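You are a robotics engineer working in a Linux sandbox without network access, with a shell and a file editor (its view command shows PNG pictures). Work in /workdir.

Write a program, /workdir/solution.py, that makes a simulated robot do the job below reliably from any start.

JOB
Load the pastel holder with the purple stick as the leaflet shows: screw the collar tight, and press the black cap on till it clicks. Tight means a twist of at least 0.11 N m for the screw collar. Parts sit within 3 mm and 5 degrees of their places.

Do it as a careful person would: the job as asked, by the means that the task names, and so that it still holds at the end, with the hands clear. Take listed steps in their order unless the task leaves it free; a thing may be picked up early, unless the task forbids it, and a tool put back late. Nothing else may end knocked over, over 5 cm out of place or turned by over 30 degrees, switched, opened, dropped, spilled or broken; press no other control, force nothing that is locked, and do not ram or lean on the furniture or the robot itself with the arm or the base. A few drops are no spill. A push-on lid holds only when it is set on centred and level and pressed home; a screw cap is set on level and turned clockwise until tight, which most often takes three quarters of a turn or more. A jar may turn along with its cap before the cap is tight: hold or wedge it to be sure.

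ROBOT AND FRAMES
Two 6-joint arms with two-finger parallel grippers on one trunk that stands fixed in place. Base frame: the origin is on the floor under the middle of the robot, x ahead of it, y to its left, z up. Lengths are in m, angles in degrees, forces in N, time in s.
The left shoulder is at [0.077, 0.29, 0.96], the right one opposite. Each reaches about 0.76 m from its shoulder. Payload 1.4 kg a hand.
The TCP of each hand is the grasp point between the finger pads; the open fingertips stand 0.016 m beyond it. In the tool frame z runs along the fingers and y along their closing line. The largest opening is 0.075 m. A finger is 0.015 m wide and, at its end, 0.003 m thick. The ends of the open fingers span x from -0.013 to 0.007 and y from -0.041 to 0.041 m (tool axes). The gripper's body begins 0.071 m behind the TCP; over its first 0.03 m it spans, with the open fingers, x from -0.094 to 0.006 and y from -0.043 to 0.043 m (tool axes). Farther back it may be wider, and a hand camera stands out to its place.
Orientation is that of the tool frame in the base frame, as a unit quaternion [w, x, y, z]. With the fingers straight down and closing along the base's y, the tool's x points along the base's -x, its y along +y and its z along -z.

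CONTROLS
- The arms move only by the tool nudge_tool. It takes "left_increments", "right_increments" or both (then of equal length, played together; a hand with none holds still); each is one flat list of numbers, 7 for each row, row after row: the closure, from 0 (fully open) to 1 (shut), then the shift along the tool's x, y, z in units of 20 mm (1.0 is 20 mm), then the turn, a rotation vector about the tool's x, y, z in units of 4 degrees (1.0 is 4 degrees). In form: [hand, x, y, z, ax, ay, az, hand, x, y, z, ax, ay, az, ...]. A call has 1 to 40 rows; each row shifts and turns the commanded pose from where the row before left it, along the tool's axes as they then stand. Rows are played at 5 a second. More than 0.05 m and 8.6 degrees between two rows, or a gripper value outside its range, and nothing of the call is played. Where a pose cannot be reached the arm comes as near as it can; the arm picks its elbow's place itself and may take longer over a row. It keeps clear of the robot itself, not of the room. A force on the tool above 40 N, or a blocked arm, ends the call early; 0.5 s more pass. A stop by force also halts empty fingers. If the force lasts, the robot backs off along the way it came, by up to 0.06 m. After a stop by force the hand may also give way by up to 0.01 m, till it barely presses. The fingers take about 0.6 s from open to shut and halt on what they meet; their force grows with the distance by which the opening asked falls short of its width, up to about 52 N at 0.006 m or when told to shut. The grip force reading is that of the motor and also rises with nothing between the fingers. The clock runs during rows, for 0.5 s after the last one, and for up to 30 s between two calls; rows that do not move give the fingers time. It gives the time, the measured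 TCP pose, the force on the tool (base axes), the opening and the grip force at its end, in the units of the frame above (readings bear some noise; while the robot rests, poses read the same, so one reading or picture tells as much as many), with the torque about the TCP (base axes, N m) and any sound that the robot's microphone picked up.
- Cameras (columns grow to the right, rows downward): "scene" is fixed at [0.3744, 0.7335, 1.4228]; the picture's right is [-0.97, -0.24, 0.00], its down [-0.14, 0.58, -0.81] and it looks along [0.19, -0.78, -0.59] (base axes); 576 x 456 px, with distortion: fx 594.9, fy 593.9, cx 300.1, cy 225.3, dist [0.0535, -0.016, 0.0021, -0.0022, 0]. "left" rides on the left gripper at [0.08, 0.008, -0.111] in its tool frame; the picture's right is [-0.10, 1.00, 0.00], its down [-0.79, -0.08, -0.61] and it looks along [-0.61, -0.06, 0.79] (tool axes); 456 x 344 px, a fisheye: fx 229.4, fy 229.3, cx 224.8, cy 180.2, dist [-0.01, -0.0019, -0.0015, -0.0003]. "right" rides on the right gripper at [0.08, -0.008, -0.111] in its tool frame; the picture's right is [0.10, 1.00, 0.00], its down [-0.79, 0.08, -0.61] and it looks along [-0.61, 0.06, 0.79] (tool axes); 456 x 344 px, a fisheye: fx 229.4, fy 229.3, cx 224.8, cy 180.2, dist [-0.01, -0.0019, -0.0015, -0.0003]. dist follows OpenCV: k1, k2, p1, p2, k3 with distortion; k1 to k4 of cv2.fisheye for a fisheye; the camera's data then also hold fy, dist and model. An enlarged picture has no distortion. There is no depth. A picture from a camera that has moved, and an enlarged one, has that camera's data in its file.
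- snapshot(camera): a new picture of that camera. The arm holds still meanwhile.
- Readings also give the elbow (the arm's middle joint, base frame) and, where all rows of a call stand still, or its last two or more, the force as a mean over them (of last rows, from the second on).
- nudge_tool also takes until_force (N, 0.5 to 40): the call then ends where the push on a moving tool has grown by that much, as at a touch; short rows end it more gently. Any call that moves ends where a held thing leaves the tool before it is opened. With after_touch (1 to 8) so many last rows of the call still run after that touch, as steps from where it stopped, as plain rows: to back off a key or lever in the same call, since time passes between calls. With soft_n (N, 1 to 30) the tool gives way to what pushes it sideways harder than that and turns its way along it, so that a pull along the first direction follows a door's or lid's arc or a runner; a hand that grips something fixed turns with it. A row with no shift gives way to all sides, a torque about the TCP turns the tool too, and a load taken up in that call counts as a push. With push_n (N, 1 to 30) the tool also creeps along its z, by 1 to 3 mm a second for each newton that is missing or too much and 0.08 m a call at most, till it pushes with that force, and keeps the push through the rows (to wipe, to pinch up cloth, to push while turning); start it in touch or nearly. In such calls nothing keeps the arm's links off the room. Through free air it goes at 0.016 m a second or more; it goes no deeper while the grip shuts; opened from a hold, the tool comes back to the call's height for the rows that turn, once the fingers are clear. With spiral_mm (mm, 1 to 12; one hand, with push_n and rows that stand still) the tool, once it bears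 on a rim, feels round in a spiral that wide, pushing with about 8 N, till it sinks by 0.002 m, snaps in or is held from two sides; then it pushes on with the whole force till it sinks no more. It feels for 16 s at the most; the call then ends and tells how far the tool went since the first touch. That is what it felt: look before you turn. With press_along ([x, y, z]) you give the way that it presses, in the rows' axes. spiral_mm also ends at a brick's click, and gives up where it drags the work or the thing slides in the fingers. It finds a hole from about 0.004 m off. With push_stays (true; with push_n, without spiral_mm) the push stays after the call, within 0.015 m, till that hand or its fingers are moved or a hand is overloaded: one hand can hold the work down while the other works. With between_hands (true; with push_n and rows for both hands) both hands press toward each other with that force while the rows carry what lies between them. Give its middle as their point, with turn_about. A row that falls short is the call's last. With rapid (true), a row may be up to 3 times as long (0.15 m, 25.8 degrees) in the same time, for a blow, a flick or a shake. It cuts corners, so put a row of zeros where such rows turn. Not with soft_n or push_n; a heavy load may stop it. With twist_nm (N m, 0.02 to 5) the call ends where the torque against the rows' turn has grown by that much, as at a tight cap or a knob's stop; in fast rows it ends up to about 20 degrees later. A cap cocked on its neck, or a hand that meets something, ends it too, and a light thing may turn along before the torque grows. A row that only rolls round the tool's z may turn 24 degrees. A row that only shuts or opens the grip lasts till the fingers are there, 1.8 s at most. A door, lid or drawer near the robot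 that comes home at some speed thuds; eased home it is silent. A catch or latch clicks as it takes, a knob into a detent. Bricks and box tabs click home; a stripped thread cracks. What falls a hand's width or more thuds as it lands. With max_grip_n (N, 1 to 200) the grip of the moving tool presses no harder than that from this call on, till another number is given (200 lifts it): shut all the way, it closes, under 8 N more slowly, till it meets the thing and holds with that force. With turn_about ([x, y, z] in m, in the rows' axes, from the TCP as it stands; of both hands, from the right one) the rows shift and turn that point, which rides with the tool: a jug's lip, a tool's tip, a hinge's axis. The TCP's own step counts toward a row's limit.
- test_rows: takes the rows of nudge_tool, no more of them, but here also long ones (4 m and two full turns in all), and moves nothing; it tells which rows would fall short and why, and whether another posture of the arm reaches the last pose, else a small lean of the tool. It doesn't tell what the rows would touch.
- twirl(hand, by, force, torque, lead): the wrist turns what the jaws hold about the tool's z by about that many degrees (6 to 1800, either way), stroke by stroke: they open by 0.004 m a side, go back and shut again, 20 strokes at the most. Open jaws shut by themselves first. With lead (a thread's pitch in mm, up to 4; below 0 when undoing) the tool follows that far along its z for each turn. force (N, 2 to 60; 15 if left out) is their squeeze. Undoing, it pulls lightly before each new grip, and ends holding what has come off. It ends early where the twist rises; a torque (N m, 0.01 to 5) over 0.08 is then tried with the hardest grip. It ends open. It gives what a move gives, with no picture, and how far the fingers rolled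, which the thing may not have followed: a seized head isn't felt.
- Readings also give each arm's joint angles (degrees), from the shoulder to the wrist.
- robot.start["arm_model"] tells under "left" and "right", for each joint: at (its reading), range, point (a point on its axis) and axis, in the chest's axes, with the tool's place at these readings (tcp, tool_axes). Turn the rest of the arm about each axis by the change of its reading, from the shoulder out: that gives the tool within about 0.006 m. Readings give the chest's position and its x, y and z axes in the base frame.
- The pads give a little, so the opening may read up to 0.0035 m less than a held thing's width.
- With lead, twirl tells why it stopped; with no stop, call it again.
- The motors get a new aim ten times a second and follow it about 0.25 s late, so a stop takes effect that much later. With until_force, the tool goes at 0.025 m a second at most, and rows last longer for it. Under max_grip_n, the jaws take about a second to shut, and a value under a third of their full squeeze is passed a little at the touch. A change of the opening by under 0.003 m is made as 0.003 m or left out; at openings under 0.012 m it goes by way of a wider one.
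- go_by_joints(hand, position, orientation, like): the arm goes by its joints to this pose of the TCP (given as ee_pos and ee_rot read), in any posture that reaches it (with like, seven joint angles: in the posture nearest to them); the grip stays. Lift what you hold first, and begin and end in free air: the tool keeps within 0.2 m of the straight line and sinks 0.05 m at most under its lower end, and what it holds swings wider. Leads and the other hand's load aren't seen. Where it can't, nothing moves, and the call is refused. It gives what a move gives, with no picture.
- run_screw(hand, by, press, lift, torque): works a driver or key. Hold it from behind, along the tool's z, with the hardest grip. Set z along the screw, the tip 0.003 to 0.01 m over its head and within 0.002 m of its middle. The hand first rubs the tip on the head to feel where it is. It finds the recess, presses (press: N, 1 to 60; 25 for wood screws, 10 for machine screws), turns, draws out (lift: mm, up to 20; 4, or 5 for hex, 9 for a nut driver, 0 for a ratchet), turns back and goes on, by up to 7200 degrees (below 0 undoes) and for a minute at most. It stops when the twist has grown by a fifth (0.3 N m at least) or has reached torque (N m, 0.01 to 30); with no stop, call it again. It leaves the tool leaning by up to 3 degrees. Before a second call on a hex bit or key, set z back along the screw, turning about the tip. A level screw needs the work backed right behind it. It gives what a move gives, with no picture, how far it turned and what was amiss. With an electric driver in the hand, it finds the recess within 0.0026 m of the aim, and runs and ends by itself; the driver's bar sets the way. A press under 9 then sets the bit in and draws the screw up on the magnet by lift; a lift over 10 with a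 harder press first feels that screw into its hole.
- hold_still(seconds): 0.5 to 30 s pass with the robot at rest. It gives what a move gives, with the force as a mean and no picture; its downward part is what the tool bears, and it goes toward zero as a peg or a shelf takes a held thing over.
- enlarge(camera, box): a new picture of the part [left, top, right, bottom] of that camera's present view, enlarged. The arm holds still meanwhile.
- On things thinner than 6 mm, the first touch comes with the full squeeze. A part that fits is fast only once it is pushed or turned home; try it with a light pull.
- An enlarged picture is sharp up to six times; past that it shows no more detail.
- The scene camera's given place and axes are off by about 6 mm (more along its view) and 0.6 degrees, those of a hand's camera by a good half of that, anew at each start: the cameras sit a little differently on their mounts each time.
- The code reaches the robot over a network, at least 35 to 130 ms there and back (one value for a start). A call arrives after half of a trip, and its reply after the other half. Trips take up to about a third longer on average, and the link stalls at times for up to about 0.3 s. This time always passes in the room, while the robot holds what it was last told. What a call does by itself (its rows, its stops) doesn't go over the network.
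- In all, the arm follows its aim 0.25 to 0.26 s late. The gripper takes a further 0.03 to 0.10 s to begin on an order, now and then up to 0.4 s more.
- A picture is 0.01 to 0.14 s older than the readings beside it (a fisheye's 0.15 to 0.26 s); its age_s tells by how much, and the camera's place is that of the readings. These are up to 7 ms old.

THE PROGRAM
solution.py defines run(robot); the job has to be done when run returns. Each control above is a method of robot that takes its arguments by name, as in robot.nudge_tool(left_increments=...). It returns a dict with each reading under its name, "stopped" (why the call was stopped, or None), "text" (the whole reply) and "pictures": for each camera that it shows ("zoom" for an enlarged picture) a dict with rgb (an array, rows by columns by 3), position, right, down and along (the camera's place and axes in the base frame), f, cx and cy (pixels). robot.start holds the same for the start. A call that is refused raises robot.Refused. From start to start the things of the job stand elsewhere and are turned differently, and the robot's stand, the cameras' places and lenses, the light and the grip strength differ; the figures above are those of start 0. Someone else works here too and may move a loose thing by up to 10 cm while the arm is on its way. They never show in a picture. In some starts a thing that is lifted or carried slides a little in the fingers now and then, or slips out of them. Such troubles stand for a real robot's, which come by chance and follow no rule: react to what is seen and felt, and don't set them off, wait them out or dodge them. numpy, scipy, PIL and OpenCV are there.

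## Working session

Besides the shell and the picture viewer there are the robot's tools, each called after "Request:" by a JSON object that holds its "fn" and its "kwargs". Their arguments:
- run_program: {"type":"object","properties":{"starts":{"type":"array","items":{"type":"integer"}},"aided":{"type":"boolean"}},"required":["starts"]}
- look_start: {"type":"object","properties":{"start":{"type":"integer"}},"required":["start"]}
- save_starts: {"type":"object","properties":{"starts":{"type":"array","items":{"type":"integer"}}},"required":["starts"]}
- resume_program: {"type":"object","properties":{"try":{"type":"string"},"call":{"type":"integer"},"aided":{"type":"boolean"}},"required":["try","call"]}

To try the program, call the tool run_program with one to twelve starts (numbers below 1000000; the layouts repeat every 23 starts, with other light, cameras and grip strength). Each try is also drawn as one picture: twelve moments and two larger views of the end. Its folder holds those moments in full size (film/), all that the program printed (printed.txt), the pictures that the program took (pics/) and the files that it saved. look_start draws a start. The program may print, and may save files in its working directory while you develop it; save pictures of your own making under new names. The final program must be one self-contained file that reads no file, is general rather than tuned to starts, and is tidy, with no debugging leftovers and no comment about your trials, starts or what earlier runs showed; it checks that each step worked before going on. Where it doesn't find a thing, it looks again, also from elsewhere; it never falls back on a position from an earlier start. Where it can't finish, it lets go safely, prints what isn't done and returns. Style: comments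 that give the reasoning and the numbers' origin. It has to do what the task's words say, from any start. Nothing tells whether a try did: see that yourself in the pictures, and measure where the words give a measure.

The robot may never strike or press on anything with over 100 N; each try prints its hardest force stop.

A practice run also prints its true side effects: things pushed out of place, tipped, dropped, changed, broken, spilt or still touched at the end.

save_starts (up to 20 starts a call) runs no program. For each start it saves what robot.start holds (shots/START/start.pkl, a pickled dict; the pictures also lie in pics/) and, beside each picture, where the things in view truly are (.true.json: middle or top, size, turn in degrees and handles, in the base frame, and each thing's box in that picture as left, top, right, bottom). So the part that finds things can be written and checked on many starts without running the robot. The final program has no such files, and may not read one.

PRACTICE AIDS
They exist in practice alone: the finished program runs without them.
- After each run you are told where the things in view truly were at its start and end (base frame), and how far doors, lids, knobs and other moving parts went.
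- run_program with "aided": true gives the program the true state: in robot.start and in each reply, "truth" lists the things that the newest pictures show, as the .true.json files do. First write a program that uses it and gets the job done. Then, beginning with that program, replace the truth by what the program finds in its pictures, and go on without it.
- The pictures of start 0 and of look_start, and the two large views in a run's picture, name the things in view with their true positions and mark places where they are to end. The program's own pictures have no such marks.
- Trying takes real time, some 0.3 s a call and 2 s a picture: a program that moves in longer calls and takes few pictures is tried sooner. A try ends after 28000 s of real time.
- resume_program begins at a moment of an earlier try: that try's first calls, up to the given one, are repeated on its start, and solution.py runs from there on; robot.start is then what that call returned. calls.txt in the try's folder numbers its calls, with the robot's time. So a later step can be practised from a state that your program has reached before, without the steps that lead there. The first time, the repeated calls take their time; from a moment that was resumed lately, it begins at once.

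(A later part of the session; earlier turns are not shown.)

```bash
cd /workdir && cat src/f_room.py; cat src/0_head.py; cat dev/t90.py dev/t91.py dev/t92.py
```

```text
# ---------------------------------------------------------------- the table and what is on it

PARTS = (COLLET, STICK, COLLAR, CAP)  # in the leaflet's order
# The height of each part's middle over the barrel's: the cup is 16 mm deep, the collet's floor 3 mm
# thick, the collar's shoulder comes down on the collet and the cap on the collar's shoulder.
SEATS = {BARREL: 0.0, COLLET: 0.0505, STICK: 0.067, COLLAR: 0.060, CAP: 0.0865}
# The collar rests three turns of 1.5 mm higher before it is screwed down, the cap 1 mm before it clicks.
RESTS = {**SEATS, COLLAR: SEATS[COLLAR] + 0.0045, CAP: SEATS[CAP] + 0.001}
# Each hand's views of its half of the table: a point (from the board's middle), heading, distance and dip.
SURVEY = [((-0.04, 0.12), 0, 0.30, 62), ((0.03, 0.03), -40, 0.30, 45), ((0.04, 0.14), 15, 0.26, 38)]
# Each new search goes wider, and looks from other sides: the width beside the board's middle, and a turn.
SEARCHES = [(0.36, 0), (0.45, 25), (0.55, -25)]
LITTER = box((-200, 130), (-400, 400), (-8, 55))  # where loose parts may be, as high as the stick
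EXACT = spread(0.01 * MM, 0.001 * DEG)
LIKELY, SURE = 30, 55  # evidence for a part; a likely one is kept only till a better is found
BERTH = 0.025  # on top of the usual margins: the robot itself halts an arm up to 45 mm short of the other


class Room:
    """What is known of the things on the table, and the ways to find it out."""

    def __init__(self, robot):
        self.rig = Rig(robot)
        self.arms = self.rig.arms
        self.leaflet = self.edge = None  # the poses of the leaflet's foot and of the table's near edge
        self.loose = {}                  # the parts that lie about, where they were last seen
        self.strength = {}               # how strongly the pictures spoke for each of them
        self.laid = {}                   # where parts were laid down, and are first looked for
        self.seated = {BARREL: 0.0}      # the parts in the holder, with their heights
        self.held = {}                   # for an arm, its part in the tool frame
        self.vain_searches = 0

    def other(self, arm):
        return self.arms['left' if arm.hand == 'right' else 'right']

    def holds(self, arm):
        """Whether the fingers still stand as wide as the part; the pads give by up to 3.5 mm."""
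        part = self.held.get(arm)
        return part is not None and -4 * MM < arm.opening - span(part.shape, inverse(part.T)) < 1.5 * MM

    def on_axis(self, shape, height):
        return standing(shape, apply(self.rig.board, SOCKET + (BARREL.half + height) * UP))

    def stack(self):
        return {shape: self.on_axis(shape, height) for shape, height in self.seated.items()}

    def fixtures(self):
        board = self.rig.board
        return ([Thing(shape, board) for shape in (BOARD, BLOCK, RACK)]
                + [standing(STICK, p) for p in apply(board, RACK_STICKS)]
                + [Thing(LEAFLET, self.leaflet), Thing(TRUNK, np.eye(4))])

    def around(self, but=None):
        """All that stands around the holder; the board comes first."""
        return self.fixtures() + [part for shape, part in self.loose.items() if shape is not but]

    def things(self, but=None):
        return self.around(but) + list(self.stack().values())

    def floors(self, point, margin):
        """The heights, of the board's and the mat's, that are found within the margin of the point."""
        out = (np.abs(apply(inverse(self.rig.board), point)[:2]) - BOARD_HALF).max()
        return [z for z, there in ((BOARD_Z, out < margin), (TABLE_Z, out >= -margin)) if there]

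    # ------------------------------------------------------------ getting about

    def obstacles(self, arm):
        return self.things() + self.other(arm).solids(BERTH)

    def travel(self, arm, goal):
        load = hand_solids(max(arm.opening, OPEN * (1 - arm.closure))) + ([self.held[arm]] if arm in self.held else [])
        arm.follow(route(arm, goal, load, self.obstacles(arm), Thing(LITTER, self.rig.board)))
        before = arm.read_pose()
        arm.rebase()
        if norm(twist_between(before, arm.read_pose())[:3]) > 0.7 * MM:
            arm.relax()  # pictures are a quarter of a second old: the next must show the hand at rest

    def park(self, arm):
        """Draws the hand back and outward, out of the other's way and of the scene camera's sight of the board."""
        goal = pose(tool_axes(0.5 * arm.side, 10 * DEG), arm.base + [0.15, 0.08 * arm.side, 0.09])
        if norm(arm.tool()[:3, 3] - goal[:3, 3]) > 0.03:
            self.travel(arm, goal)

    def peer(self, arm, point, heading, distance, dip, keep_off=()):
        """Sends the empty hand to where its camera sees the point; False if there is no such place."""
        if self.holds(arm):
            raise Trouble(f'the {arm.hand} hand is not free')
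        spot = viewpoint(arm, point, self.obstacles(arm) + list(keep_off), Thing(LITTER, self.rig.board),
                         heading, distance, dip)
        if spot is None:
            return False
        arm.closure = 0.0
        try:
            self.travel(arm, spot)
        except Trouble as trouble:
            print(trouble)
            arm.relax()
            return False
        return True

    def orient(self, camera):
        """A picture in which the board's outline corrects what is known of the camera's and its arm's errors.

        If the outline is not where it should be, the board may have moved; if it has not, what
        was learnt before is doubted.
        """
        errors = self.rig.errors(camera)
        known = errors.cov
        for remedy in (None, self.track_board, errors.doubt):
            if remedy:
                remedy()
            view = self.rig.look(camera)
            if self.rig.calibrate(view, self.things()[1:] + [part.moved(a.tool()) for a, part in self.held.items()]):
                return view
        errors.cov = known
        return view

    # ------------------------------------------------------------ finding

    def locate_board(self):
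        """Finds the board roughly. From then on all places are reckoned from it."""
        for camera in ('scene', 'scene', 'left', 'right'):
            score, board = find_board(self.rig.look(camera))
            if score > 0.45:
                self.rig.board = board
                self.leaflet = shifted(board, BOARD_HALF[0] * board[:3, 0])  # till it is seen, as near as it can be
                self.rig.calibrate(self.rig.look('scene'), self.things()[1:])
                return
            for arm in self.arms.values():  # a hand may be in the way
                arm.rise(0.03)
        raise Trouble('the loading board is not to be seen')

    def track_board(self):
        """The board is loose, and takes along what is on it."""
        shift = self.rig.board_shift(self.things()[1:])
        if shift is None:
            score, board = find_board(self.rig.look('scene'))
            far = norm(board[:3, 3] - self.rig.board[:3, 3]) > 0.01
            shift = board @ inverse(self.rig.board) if score > 0.45 and far else np.eye(4)
        corners = Thing(BOARD, self.rig.board).skin
        if np.abs(apply(shift, corners) - corners).max() > 2 * MM:
            self.loose = {shape: part.moved(shift) if BOARD_Z in self.floors(part.at, 0) else part
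                          for shape, part in self.loose.items()}
            self.rig.board = shift @ self.rig.board

    def survey(self, turn):
        """Pictures of the table from six places and from the scene camera."""
        views = []
        for arm in self.arms.values():
            self.park(self.other(arm))
            for (x, y), heading, distance, dip in SURVEY:
                point = apply(self.rig.board, [x, y * arm.side, 0])
                if self.peer(arm, point, (heading + turn) * arm.side * DEG, distance, dip * DEG):
                    if not arm.mounted:
                        self.rig.calibrate_mount(arm.hand)
                    views.append(self.orient(arm.hand))
        self.park(arm)
        views.append(self.orient('scene'))
        if self.edge is None:
            things = [t for t in self.things()[1:] if t.shape is not LEAFLET]
            score, foot = find_border(views, self.rig.board, things, paper, 0.09, 0.3)
            self.leaflet = foot if score > 0.3 else self.leaflet
            self.edge = find_border(views, self.rig.board, things, mat, -0.3, -0.115)[1]
        return views

    def on_table(self, points, width):
        """Which points lie between the table's edge and the leaflet, within that width beside the board's middle."""
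        beyond = apply(inverse(self.leaflet), points)
        return ((np.abs(apply(inverse(self.rig.board), points)[..., 1]) < width)
                & (apply(inverse(self.edge), points)[..., 0] > 0.005)
                & ((beyond[..., 0] < -0.004) | ((np.abs(beyond[..., 1]) > 0.24) & (beyond[..., 0] < 0.1))))

    def certainty(self, shape):
        return self.strength.get(shape, SURE) if shape in self.loose else 0.0

    def search(self, width, turn):
        """Surveys the table and inspects each spot that looks like a part whose place is not known."""
        views = self.survey(turn)
        fixed = self.fixtures()[1:] + list(self.stack().values())
        for kind in ((STICK,), (CAP,), (COLLAR, COLLET)):
            spots = [spot for _, spot in blobs(views, kind[0], fixed, lambda points: self.on_table(points, width))[:8]]
            for shape in kind:
                if shape in self.loose and not any(norm(flat(spot - self.loose[shape].at)) < 0.03 for spot in spots):
                    del self.loose[shape]
            for spot in spots:
                missing = [shape for shape in kind if shape not in self.seated and self.certainty(shape) < SURE]
                if missing and not any(part.gap(spot) < 0.012 for part in self.loose.values()):
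                    self.inspect(missing, spot, turn)

    def glance(self, arm, point, heading, dip):
        """An enlarged picture of the point from about that heading, in a list; empty if the arm cannot get there."""
        self.park(self.other(arm))
        if not self.peer(arm, point, heading, 0.21, dip):
            return []
        self.orient(arm.hand)
        return [self.rig.look_at(arm.hand, point, 0.11)]

    def inspect(self, shapes, point, turn=0):
        """Looks closely at the spot from two sides, and notes which of these parts is there, and how."""
        arm = min(self.arms.values(), key=lambda a: norm(point - a.base))
        views = [view for aside in (turn + 35, turn - 35)
                 for view in self.glance(arm, point, azimuth(point - arm.base) + aside * arm.side * DEG, 50 * DEG)]
        if not views:
            return
        strength, share, part = recognise(views, shapes, point, 0.028, self.floors(point, 0.035), self.things())
        if strength < max(LIKELY, self.certainty(part.shape)) or share < 0.42:
            return
        vote = upright_vote(views, part)
        for arm in (arm, self.other(arm)):
            if abs(vote) < 1:  # the cap's ends are told along its axis, the collet's across it
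                away = flat(part.axis) if part.shape is CAP else np.cross(UP, part.axis)
                more = self.glance(arm, part.at, azimuth(away * np.sign(away @ (part.at - arm.base))), 40 * DEG)
                for view in more:
                    view.screens += self.things()
                    vote += upright_vote([view], self.refit(view, part))
        if part.shape is STICK:  # its ends are alike: the higher one, or the nearer, is easier to take
            vote = np.sign(part.axis @ (UP - 0.3 * unit(flat(part.at - arm.base))))
        part = standing(part.shape, part.at, part.axis * (-1 if vote < -0.3 else 1))
        settle(views, part, 0.003, 0.1 * MM)
        self.loose[part.shape], self.strength[part.shape] = part, strength

    @staticmethod
    def refit(view, part):
        """The part as this view has it; the camera's height over the table is known to a millimetre."""
        seen = Thing(part.shape, part.T)
        view.cov = EXACT
        settle([view], seen, 0.012, 1 * MM)
        return seen

    def find(self, shape):
        """Where the part lies."""
        if shape in self.laid:
            self.inspect([shape], self.laid.pop(shape))
        for width, turn in SEARCHES:
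            if shape not in self.loose:
                self.search(width, turn)
        if shape not in self.loose:
            self.vain_searches += 1
            raise (Trouble if self.vain_searches < 3 else GiveUp)(f'the {shape.name} is nowhere to be seen')
        return self.loose[shape]

    def confirm(self, arm, part):
        """The part as the hand over it sees it; None if it is no longer there."""
        view = self.rig.look_at(arm.hand, part.at, 2 * part.shape.half + 0.045)
        view.screens += self.things(part.shape)
        if len(shown_edges(view, part, ())[0]) < 50:
            return part
        seen = self.refit(view, part)
        return seen if evidence([view], seen)[1] > 0.33 else None

    # ------------------------------------------------------------ measuring at the holder

    def watch(self, arm, point):
        """Sends the other hand to look at the point across this hand's sight, and leaves this one room to come down."""
        helper, tool = self.other(arm), arm.tool()
        heading = azimuth(point - self.rig.lens(arm.hand).eye) - helper.side * 90 * DEG
        lower = [Thing(s.shape, s.T, BERTH) for s in hand_solids(arm.opening, shifted(tool, -0.05 * UP))[4:]]
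        if not self.peer(helper, point, heading, 0.22, 25 * DEG, lower):
            raise Trouble('no second view of the holder can be had')
        self.orient(helper.hand)

    def measure(self, arm, stack, guesses, riding):
        """Fits the holder and one more part to both hands' pictures, placed as this arm has them.

        A true fit meets 0.43 of the part's edge points or more, one of thin air under 0.3.
        Returns the part, or None.
        """
        low, high = stack[BARREL].end(1) - 0.025 * UP, max((part.end(1) for part, _ in guesses), key=lambda p: p[2])
        views = [self.rig.look_at(a.hand, (low + high) / 2, high[2] - low[2] + 0.025) for a in (arm, self.other(arm))]
        views[0].cov = EXACT
        views[1].cov = views[1].cov + spread(2 * MM, 0.3 * DEG)
        share, part = fit_on_stack(views, list(stack.values()), guesses, riding)
        if share < 0.38:
            return None
        for view in views:
            view.screens += stack.values()
        return standing(part.shape, part.at, -part.axis) if upright_vote(views, part) < -1 else part

    def gauge(self, arm, stack):
        """Measures the held part, which may have slid down or tipped in the fingers, and the holder under it."""
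        tool = arm.tool()
        part, closing = self.held[arm].moved(tool), tool[:3, 1]
        across = unit(np.cross(closing, UP))
        R = block_diag(*[np.array([across, closing, np.cross(across, closing)]).T] * 2)
        guesses = [(Thing(part.shape, shifted(turned(part.T, rot(tip * DEG * closing), part.at), -slid * MM * UP)),
                    R @ spread(np.array(shifts) * MM, np.array([1, turn, 1]) * DEG) @ R.T)
                   for slid, tip, shifts, turn in ((0, 0, (1.3, 0.8, 1.3), 3), (3, 0, (2.5, 1.2, 3.5), 4),
                                                   (13, 0, (2.5, 1.2, 4), 4),
                                                   (3, 10, (4, 1.2, 5), 6), (3, -10, (4, 1.2, 5), 6))]
        part = self.measure(arm, stack, guesses, False)
        if part is not None:
            self.held[arm] = part.moved(inverse(tool))
        return part is not None

    def seat_of(self, shape, afresh):
        """The part as it sits on the holder and its height over the barrel; (None, None) if it is not there.

        A hand that has it in sight looks from where it is; afresh, both look from other places.
        """
        stack = {s: thing for s, thing in self.stack().items() if s is not shape}
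        height = self.seated.get(shape, RESTS[shape])
        part = self.on_axis(shape, height)
        arms = sorted(self.arms.values(), key=lambda a: norm(a.tool()[:3, 3] - part.at))
        if afresh:
            self.park(arms[1])
        for arm in arms:
            lens = self.rig.lens(arm.hand)
            if (afresh or norm(lens.eye - part.at) > 0.28 or unit(lens.eye - part.at)[2] < np.sin(14 * DEG)
                    or not lens.sees(np.array([part.end(-1), part.end(1)])).all()):
                heading, dip = (60, 40) if afresh else (45, 25)
                self.peer(arm, part.at, -arm.side * heading * DEG, 0.22, dip * DEG)
                self.orient(arm.hand)
        guesses = [(self.on_axis(shape, height + higher * MM), spread(np.array(shifts) * MM, tilt * DEG))
                   for higher, shifts, tilt in ((0, (0.4, 0.4, 1.5), 1), (9, (2, 2, 3), 8), (18, (2, 2, 3), 8))]
        part = self.measure(arms[0], stack, guesses, True)
        height = -np.inf if part is None else (part.at - stack[BARREL].at) @ stack[BARREL].axis
        return (part, height) if height > SEATS[shape] - 3 * MM else (None, None)
"""Loads the pastel holder: collet, purple stick, screw collar and cap, in the leaflet's order.

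The parts fit with under a millimetre of play, while the arms' readings are off by millimetres and
degrees. So the program goes by what it sees:

- The loading board's outline is the yardstick. Each picture of it teaches a Kalman filter the
  errors of that camera and of the arm that carries it.
- Parts are found by colour, then recognised and placed by fitting their edges to enlarged pictures.
- Over the holder, both hands' cameras measure the held part against what it goes on, and single
  joints then aim it, since friction spoils small moves of several joints together.
- The barrel stands loose in its socket. The hand that turns the collar holds the barrel too, by
  pressing it down and, for the last twist, by jamming it aslant.

Each step is checked by sight, feel or sound, and is begun anew after a mishap.
Poses are 4 x 4 matrices in the base frame; lengths are in m and angles in radians unless marked.
"""
from dbg import *
j=undump('/workdir/runs/045_start113/ck_fasten.pkl')
j=j[1] if isinstance(j,tuple) else j
j.seated={s:RESTS[s] for s in (BARREL,COLLET,STICK,COLLAR)}; del j.loose[COLLAR]
arm,lean,first,last=j.sweep(np.radians([35,45]),115*DEG); print(arm.hand,lean/DEG,first/DEG,last/DEG, arm.errors.x[:6]/DEG, arm.errors.x[30:33]*1e3)
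for h in (first,last):
    T=j.hold_on(COLLAR,h,lean); T=shifted(T,.045*way_out(T))
    offsets, place, ln = arm.errors.x[:6], arm.errors.x[30:33], [*arm.errors.x[33:35], 0]
    q=arm.postures(inverse(turned(pose(np.eye(3), place), rot(ln), arm.base)) @ T[None])[0] - offsets
    r=arm.joints_for(T,q)
    print(T[:3,3],'strain',arm.strain(T[None]),'plain',arm.postures(T[None])[0]/DEG,'corr',q/DEG,'solved',None if r is None else r/DEG)
print(arm.limits/DEG)
from dbg import *
from t40 import lean
j=undump('/workdir/runs/045_start115/ck_fit_collet.pkl')[1]
part=resting(COLLET,np.array([567.3,55.8,758.])*1e-3,unit(np.array([-99.5,9.6,0])),BOARD_Z); j.loose[COLLET]=part
print('local',apply(inverse(j.rig.board),part.at)*1e3)
obs=j.things(COLLET); G=GRASPS[COLLET]
for arm in j.arms.values():
    t=grasp_costs(arm,part,obs,np.ones(len(G),bool)); print(arm.hand,np.isfinite(t).sum(),[(lean(G[k,0]),round(t[k].min(),2)) for k in range(len(G)) if np.isfinite(t[k].min())])
    P=(part.T@G).reshape(-1,4,4); st=arm.strain(P); ok=np.where((st<1.5)&(np.abs(P[:,2,1])<.5))[0]
    sol=hand_solids(.020+SPARE)
    c=np.array([[clearance(P[ok],g,[o]) for o in obs] for g in (sol[:2],sol[2:])])
    best=np.argsort(-np.minimum(c[0].min(0)-.002,c[1].min(0)-.006))[:8]
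    for b in best: print('  ',lean(G.reshape(-1,4,4)[ok[b]]),'strain %.2f'%st[ok[b]],'tips %.1f(%d) rest %.1f(%d)'%(c[0,:,b].min()*1e3,c[0,:,b].argmin(),c[1,:,b].min()*1e3,c[1,:,b].argmin()),P[ok[b]][:3,2]*100)
from t40 import *
from multiprocessing import Pool
cv2.setNumThreads(1)
def case(seed):
    rng=np.random.default_rng(seed); k=int(rng.integers(23)); j=job(k); i=int(rng.integers(4)); shape=PARTS[i]
    start=j.loose[shape].at
    for s in PARTS[:i]: del j.loose[s]; j.seated[s]=SEATS[s]
    hold=j.on_axis(shape,0).at
    for _ in range(1000):
        p=start+rng.uniform(0,1)*(hold-start)+np.r_[rng.normal(size=2)*.035,0]
        u=rng.uniform(); axis=level(rng.uniform(0,7)) if u<.8 or shape is STICK else UP if u<.9 else -UP
        f=j.floors(p,0)[0]; part=resting(shape,p,axis,f)
        if min(o.gap(part.skin).min() for o in j.things(shape)[(1 if f==BOARD_Z else 0):])>0: break
    j.loose[shape]=part
    return j,k,part
def one(seed):
    j,k,part=case(seed)
    c=j.plan(part)[0]
    obs=j.things(part.shape); G=GRASPS[part.shape]
    t=min(grasp_costs(arm,part,obs,np.ones(len(G),bool)).min() for arm in j.arms.values()) if not np.isfinite(c) else 0
    return seed,k,part.shape.name,apply(inverse(j.rig.board),part.at)*1e3,part.axis,c,t
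if __name__=='__main__':
    for k in range(23): job(k)
    R=Pool(2).map(one,range(int(sys.argv[1])),chunksize=4); pickle.dump(R,open('out/t92.pkl','wb'))
    B=[r for r in R if not np.isfinite(r[5])]
    print(len(B),'of',len(R),'no take',sum(not np.isfinite(r[6]) for r in B))
    for n in ('collet','purple stick','collar','cap'): print(n,sum(r[2]==n for r in B),sum(r[2]==n for r in R))
    im=np.full((900,900,3),255,np.uint8); px=lambda p:(int(450-p[1]*1.6),int(450-p[0]*1.6))
    for a,b in (((-110,-220),(110,220)),((-5,-35),(65,35)),((-20,50),(20,200))): cv2.rectangle(im,px(a),px(b),(0,0,0),1)
    for r in R:
        col=(0,170,0) if np.isfinite(r[5]) else (0,0,255) if not np.isfinite(r[6]) else (255,0,0)
        cv2.line(im,px(r[3]-r[4]*10),px(r[3]+r[4]*10),col,2); cv2.circle(im,px(r[3]),3,col,-1)
    cv2.imwrite('out/m.png',im)
```

```bash
cd /workdir && cp -r src dev/src_v6 && cat dev/ed.py && cat src/a_geom.py && cat src/b_shapes.py
```

```text
def sub(fn,a,b,n=1):
    fn='/workdir/'+fn; s=open(fn).read(); assert s.count(a)>=1,(fn,a); assert n!=1 or s.count(a)==1,(fn,a,s.count(a)); open(fn,'w').write(s.replace(a,b))
def cut(fn,a,b,new):
    "replace from a (included) up to b (excluded)"
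    fn='/workdir/'+fn; s=open(fn).read(); assert s.count(a)==1,(a,s.count(a)); i=s.index(a); k=s.index(b,i+1) if b else len(s); open(fn,'w').write(s[:i]+new+s[k:])
import cv2
import numpy as np
from scipy.linalg import block_diag
from scipy.spatial import ConvexHull
from scipy.spatial.transform import Rotation

MM = 1e-3
DEG = np.pi / 180
UP = np.array([0.0, 0.0, 1.0])


class Trouble(Exception):
    """A step went wrong, and may be begun anew."""


class GiveUp(Exception):
    """A step has been tried often enough."""


MISHAPS = (Trouble, ValueError, IndexError)  # a fit or a plan that has nothing to go on ends in the last two


# ---------------------------------------------------------------- geometry

def norm(v):
    return float(np.linalg.norm(v))


def unit(v):
    v = np.asarray(v, float)
    return v / (np.linalg.norm(v, axis=-1, keepdims=True) + 1e-12)


def flat(v):
    """The horizontal part of a vector."""
    return np.array([v[0], v[1], 0.0])


def angle(a, b):
    return float(np.arccos(np.clip(unit(a) @ unit(b), -1, 1)))


def rot(vector):
    return cv2.Rodrigues(np.array(vector, float))[0]


def rotvec(R):
    v = np.array([R[2, 1] - R[1, 2], R[0, 2] - R[2, 0], R[1, 0] - R[0, 1]]) / 2
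    sine, cosine = norm(v), (np.trace(R) - 1) / 2
    if cosine < -0.9:
        return Rotation.from_matrix(R).as_rotvec()
    return v * (np.arctan2(sine, cosine) / sine if sine > 1e-9 else 1.0)


def swing(a, b):
    """The shortest rotation from direction a to direction b."""
    axis = np.cross(a, b)
    if norm(axis) < 1e-9:
        axis = np.cross(a, [0.6, 0.8, 0.1])
    return rot(unit(axis) * angle(a, b))


def pose(R, p):
    T = np.eye(4)
    T[:3, :3], T[:3, 3] = R, p
    return T


def inverse(T):
    return pose(T[:3, :3].T, -T[:3, :3].T @ T[:3, 3])


def apply(T, points):
    return np.asarray(points, float) @ T[:3, :3].T + T[:3, 3]


def shifted(T, shift):
    return pose(T[:3, :3], T[:3, 3] + shift)


def turned(T, R, about):
    return pose(R, about - R @ about) @ T


def twisted(T, twist):
    """T shifted by twist[:3] and turned about its own origin by twist[3:] (base axes)."""
    return pose(rot(twist[3:]) @ T[:3, :3], T[:3, 3] + twist[:3])


def twist_between(A, B):
    return np.r_[B[:3, 3] - A[:3, 3], rotvec(B[:3, :3] @ A[:3, :3].T)]


def wrench(T, point, force, moment=(0, 0, 0)):
    """A force at a point of T's frame and a moment, both given in base axes, as a wrench in T's frame."""
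    force = T[:3, :3].T @ force
    return np.r_[force, T[:3, :3].T @ moment + np.cross(point, force)]


def spread(shift, turn):
    """Covariance of a twist from the standard deviations of its shift and its turn."""
    return np.diag(np.r_[np.ones(3) * shift, np.ones(3) * turn] ** 2)


def tool_axes(heading, lean, roll=0.0):
    """Fingers down, then leaned toward the heading; the camera is on the low side."""
    return (rot([0, 0, heading]) @ rot([0, -lean, 0]) @ np.diag([-1.0, 1.0, -1.0])
            @ rot([0, 0, roll]))


def azimuth(v):
    return float(np.arctan2(v[1], v[0]))


def level(heading):
    return np.array([np.cos(heading), np.sin(heading), 0.0])


# ---------------------------------------------------------------- shapes

class Convex:
    """A convex solid, for what it hides and what it touches."""

    def __init__(self, corners):
        self.corners = np.array(corners, float)
        self.planes = np.unique(ConvexHull(self.corners).equations.round(6), axis=0)
        on = np.abs(self.corners @ self.planes[:, :3].T + self.planes[:, 3]) < 0.02 * MM
        self.skin = np.vstack([np.linspace(a, b, 2 + int(norm(a - b) / (12 * MM)))
                               for i, a in enumerate(self.corners) for j, b in enumerate(self.corners[:i])
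                               if (on[i] & on[j]).sum() >= 2])

    def hides(self, points, eye):
        """Which of the sight lines from the points to the eye pass through it."""
        out = points @ self.planes[:, :3].T + self.planes[:, 3]
        rate = unit(eye - points) @ self.planes[:, :3].T
        at = -out / np.where(np.abs(rate) < 1e-9, 1e-9, rate)
        enter = np.where(rate < 0, at, 0.0).max(1)
        leave = np.where(rate >= 0, at, np.inf).min(1)
        return np.minimum(leave, np.linalg.norm(eye - points, axis=1)) - np.maximum(enter, 0) > 0.3 * MM

    def gap(self, points):
        """A lower bound of each point's distance from it."""
        return (points @ self.planes[:, :3].T + self.planes[:, 3]).max(-1)


def box(x, y, z):
    """A box from its limits in mm."""
    return Convex([(a * MM, b * MM, c * MM) for a in x for b in y for c in z])


class Turned:
    """A solid of revolution about z; in mm, with its origin in the middle.

    tubes: (inner radius, outer radius, from, to); rings: (radius, height) of the edges that show.
    """

    def __init__(self, name, tubes, rings):
        self.name = name
        self.tubes = np.array(tubes, float) * MM
        self.rings = np.array(rings, float) * MM
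        self.radius = self.tubes[:, 1].max()
        self.half = self.tubes[:, 3].max()
        rims = {(r, h) for _, r, low, high in self.tubes for h in (low, high)
                if high - low > 3 * MM or abs(h) == self.half}
        self.skin = np.array([r * level(a) + h * UP for r, h in sorted(rims) for a in np.radians(range(0, 360, 30))])

    def hides(self, points, eye):
        d = unit(eye - points)
        a = d[:, 0] ** 2 + d[:, 1] ** 2 + 1e-12
        middle = -(points[:, 0] * d[:, 0] + points[:, 1] * d[:, 1]) / a
        nearest = ((points[:, :2] + middle[:, None] * d[:, :2]) ** 2).sum(1)
        dz = np.where(np.abs(d[:, 2]) < 1e-9, 1e-9, d[:, 2])
        hidden = np.zeros(len(points), bool)
        skin = 0.1 * MM  # so that the solid's own edges are not hidden by it
        for inner, outer, low, high in self.tubes:
            ends = np.stack([(low + skin - points[:, 2]) / dz, (high - skin - points[:, 2]) / dz])
            first, last = np.maximum(ends.min(0), 0), ends.max(0)
            through = []
            for r in (outer - skin, inner + skin if inner else 0.0):
                chord = np.sqrt(np.maximum(r * r - nearest, 0) / a)
                through.append(np.maximum(np.minimum(last, middle + chord) - np.maximum(first, middle - chord), 0))
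            hidden |= through[0] - through[1] > 0.05 * MM
        return hidden

    def gap(self, points):
        r, z = np.hypot(points[..., :1], points[..., 1:2]), points[..., 2:]
        out = np.maximum(r - self.tubes[:, 1], 0)
        beyond = np.maximum(np.maximum(self.tubes[:, 2] - z, z - self.tubes[:, 3]), 0)
        return np.hypot(out, beyond).min(-1)

    def edges(self, eye):
        """Points on the rings and on the walls' outlines, with their tangents."""
        points, tangents = [], []
        for r, h in self.rings:
            a = np.linspace(0, 2 * np.pi, int(2 * np.pi * r / (1.5 * MM)), endpoint=False)
            points.append(np.stack([r * np.cos(a), r * np.sin(a), h + 0 * a], 1))
            tangents.append(np.stack([-np.sin(a), np.cos(a), 0 * a], 1))
        for _, r, low, high in self.tubes:
            if r < np.hypot(eye[0], eye[1]) and high - low > 3 * MM:
                h = np.arange(low + 1.2 * MM, high - 1.0 * MM, 1.0 * MM)
                for side in (-1, 1):
                    rim = r * level(azimuth(eye) + side * np.arccos(r / np.hypot(eye[0], eye[1])))
                    points.append(rim + h[:, None] * UP)
                    tangents.append(np.tile(UP, (len(h), 1)))
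        return np.vstack(points), np.vstack(tangents)


# The parts' sizes were measured in enlarged pictures. Each has z up as it sits in the holder.
BARREL = Turned('barrel', [(0, 12, -52.5, 32.5), (0, 13, 32.5, 36.5), (10.4, 13, 36.5, 44),
                           (10.4, 13.3, 44, 51.5), (11.4, 12.9, 51.5, 52.5)],
                [(12.9, 52.5), (10.3, 51.5), (13, 32.5)])
COLLET = Turned('collet', [(0, 9.2, -14, -13.2), (0, 10, -13.2, -11), (7.5, 10, -11, 13), (8.5, 10, 13, 14)],
                [(10, 14), (8.5, 14), (7.5, 13), (10, -13.2), (9.2, -14)])
STICK = Turned('purple stick', [(0, 7, -27.5, 27.5)], [(7, 27.2), (7, -27.2)])
COLLAR = Turned('collar', [(13.9, 17.1, -15.5, 4.5), (7.7, 17.1, 4.5, 8.5), (7.7, 10.5, 8.5, 15.5)],
                [(17.1, -15.5), (13.9, -15.5), (17.1, 8.5), (10.5, 8.5), (10.5, 15.5), (7.7, 15.5)])
CAP = Turned('cap', [(12, 13.7, -18, -17), (10.7, 13.7, -17, 15), (0, 13.7, 15, 16.7), (0, 12.2, 16.7, 18)],
             [(13.7, -17.9), (10.7, -17.2), (13.7, 16.7), (12.2, 18)])

# The board and what is fixed on it, from the middle of its top.
TABLE_Z = 0.740
BOARD_Z = 0.748
BOARD_HALF = np.array([0.11, 0.22])
BOARD = box((-110, 110), (-220, 220), (-8, 0))
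BLOCK = box((-5, 65), (-35, 35), (0, 32))
RACK = box((-20, 20), (50, 200), (0, 18))
SOCKET = np.array([0.030, 0.0, 0.0])
RACK_STICKS = np.array([[0.0, 0.075, 0.0275], [0.0, 0.175, 0.0275]])
# The leaflet leans back from its foot; it is made 40 mm wider here, as its ends are found less well.
LEAFLET = Convex(np.array([(x, y, z) for y in (-230, 230) for x, z in ((0, 0), (120, 265), (195, 0))]) * MM)

# The hand in the tool frame, as the other hand's camera shows it; a finger's inner face is at y = 0.
FINGER_TIP = Convex(np.array([(7, 0, 16), (-4, 0, 16), (7, 2.5, 16), (-4, 2.5, 16),
                              (7, 0, -18), (-33, 0, -18), (7, 8, -18), (-33, 7, -18)]) * MM)
FINGER_ROOT = Convex(np.array([(7, 0, -18), (-33, 0, -18), (7, 8, -18), (-33, 7, -18), (7, 0, -61), (7, 27, -61),
                               (7, 27, -50), (-94, 0, -49), (-94, 0, -61), (-94, 14, -61)]) * MM)
HAND = [box((-94, 7), (-46, 46), (-84, -61)), box((-75, -13), (-31, 31), (-200, -84)),
        box((-14, 100), (-21, 21), (-132, -100))]  # the fingers' rails, the motors, the camera on its stalk
LINK = box((-40, 40), (-40, 40), (-40, 300))
# Where test_rows refuses a hand for the robot's own body, in the base frame.
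TRUNK = Convex(np.array([(x, y, z) for y in (-500, 500)
                         for x, z in ((0, 700), (175, 700), (175, 850), (125, 1000), (0, 1000))]) * MM)


class Thing:
    """A shape at a pose; berth is room that has to stay free around it."""

    def __init__(self, shape, T, berth=0.0):
        self.shape, self.T, self.berth = shape, T, berth

    @property
    def at(self):
        return self.T[:3, 3]

    @property
    def axis(self):
        return self.T[:3, 2]

    @property
    def skin(self):
        return apply(self.T, self.shape.skin)

    def end(self, side):
        """The middle of a turned thing's upper (+1) or lower (-1) end."""
        return self.at + side * self.shape.half * self.axis

    def moved(self, T):
        return Thing(self.shape, T @ self.T)

    def hides(self, points, eye):
        back = inverse(self.T)
        return self.shape.hides(apply(back, points), apply(back, eye))

    def gap(self, points):
        return self.shape.gap(apply(inverse(self.T), points)) - self.berth


def standing(shape, at, axis=UP):
    return Thing(shape, pose(swing(UP, axis), at))


def hand_solids(opening, T=np.eye(4)):
    sides = [T @ pose(np.diag([1.0, s, 1.0]), [0, s * opening / 2, 0]) for s in (1, -1)]
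    return [Thing(shape, S) for shape in (FINGER_TIP, FINGER_ROOT) for S in sides] + [Thing(s, T) for s in HAND]


def clearance(poses, solids, obstacles):
    """For each pose (n x 4 x 4) of the solids, their least distance from the table and the obstacles."""
    R, p = poses[:, :3, :3], poses[:, None, :3, 3]
    points = np.vstack([s.skin for s in solids]) @ R.transpose(0, 2, 1) + p
    gaps = points[..., 2].min(1) - TABLE_Z
    for obstacle in obstacles:
        gaps = np.minimum(gaps, obstacle.gap(points).min(1))
        if isinstance(obstacle.shape, Turned):  # slim enough to pass between the solids' edges
            local = (obstacle.skin - p) @ R
            gaps = np.minimum(gaps, np.min([s.gap(local).min(1) for s in solids], 0))
    return gaps
```

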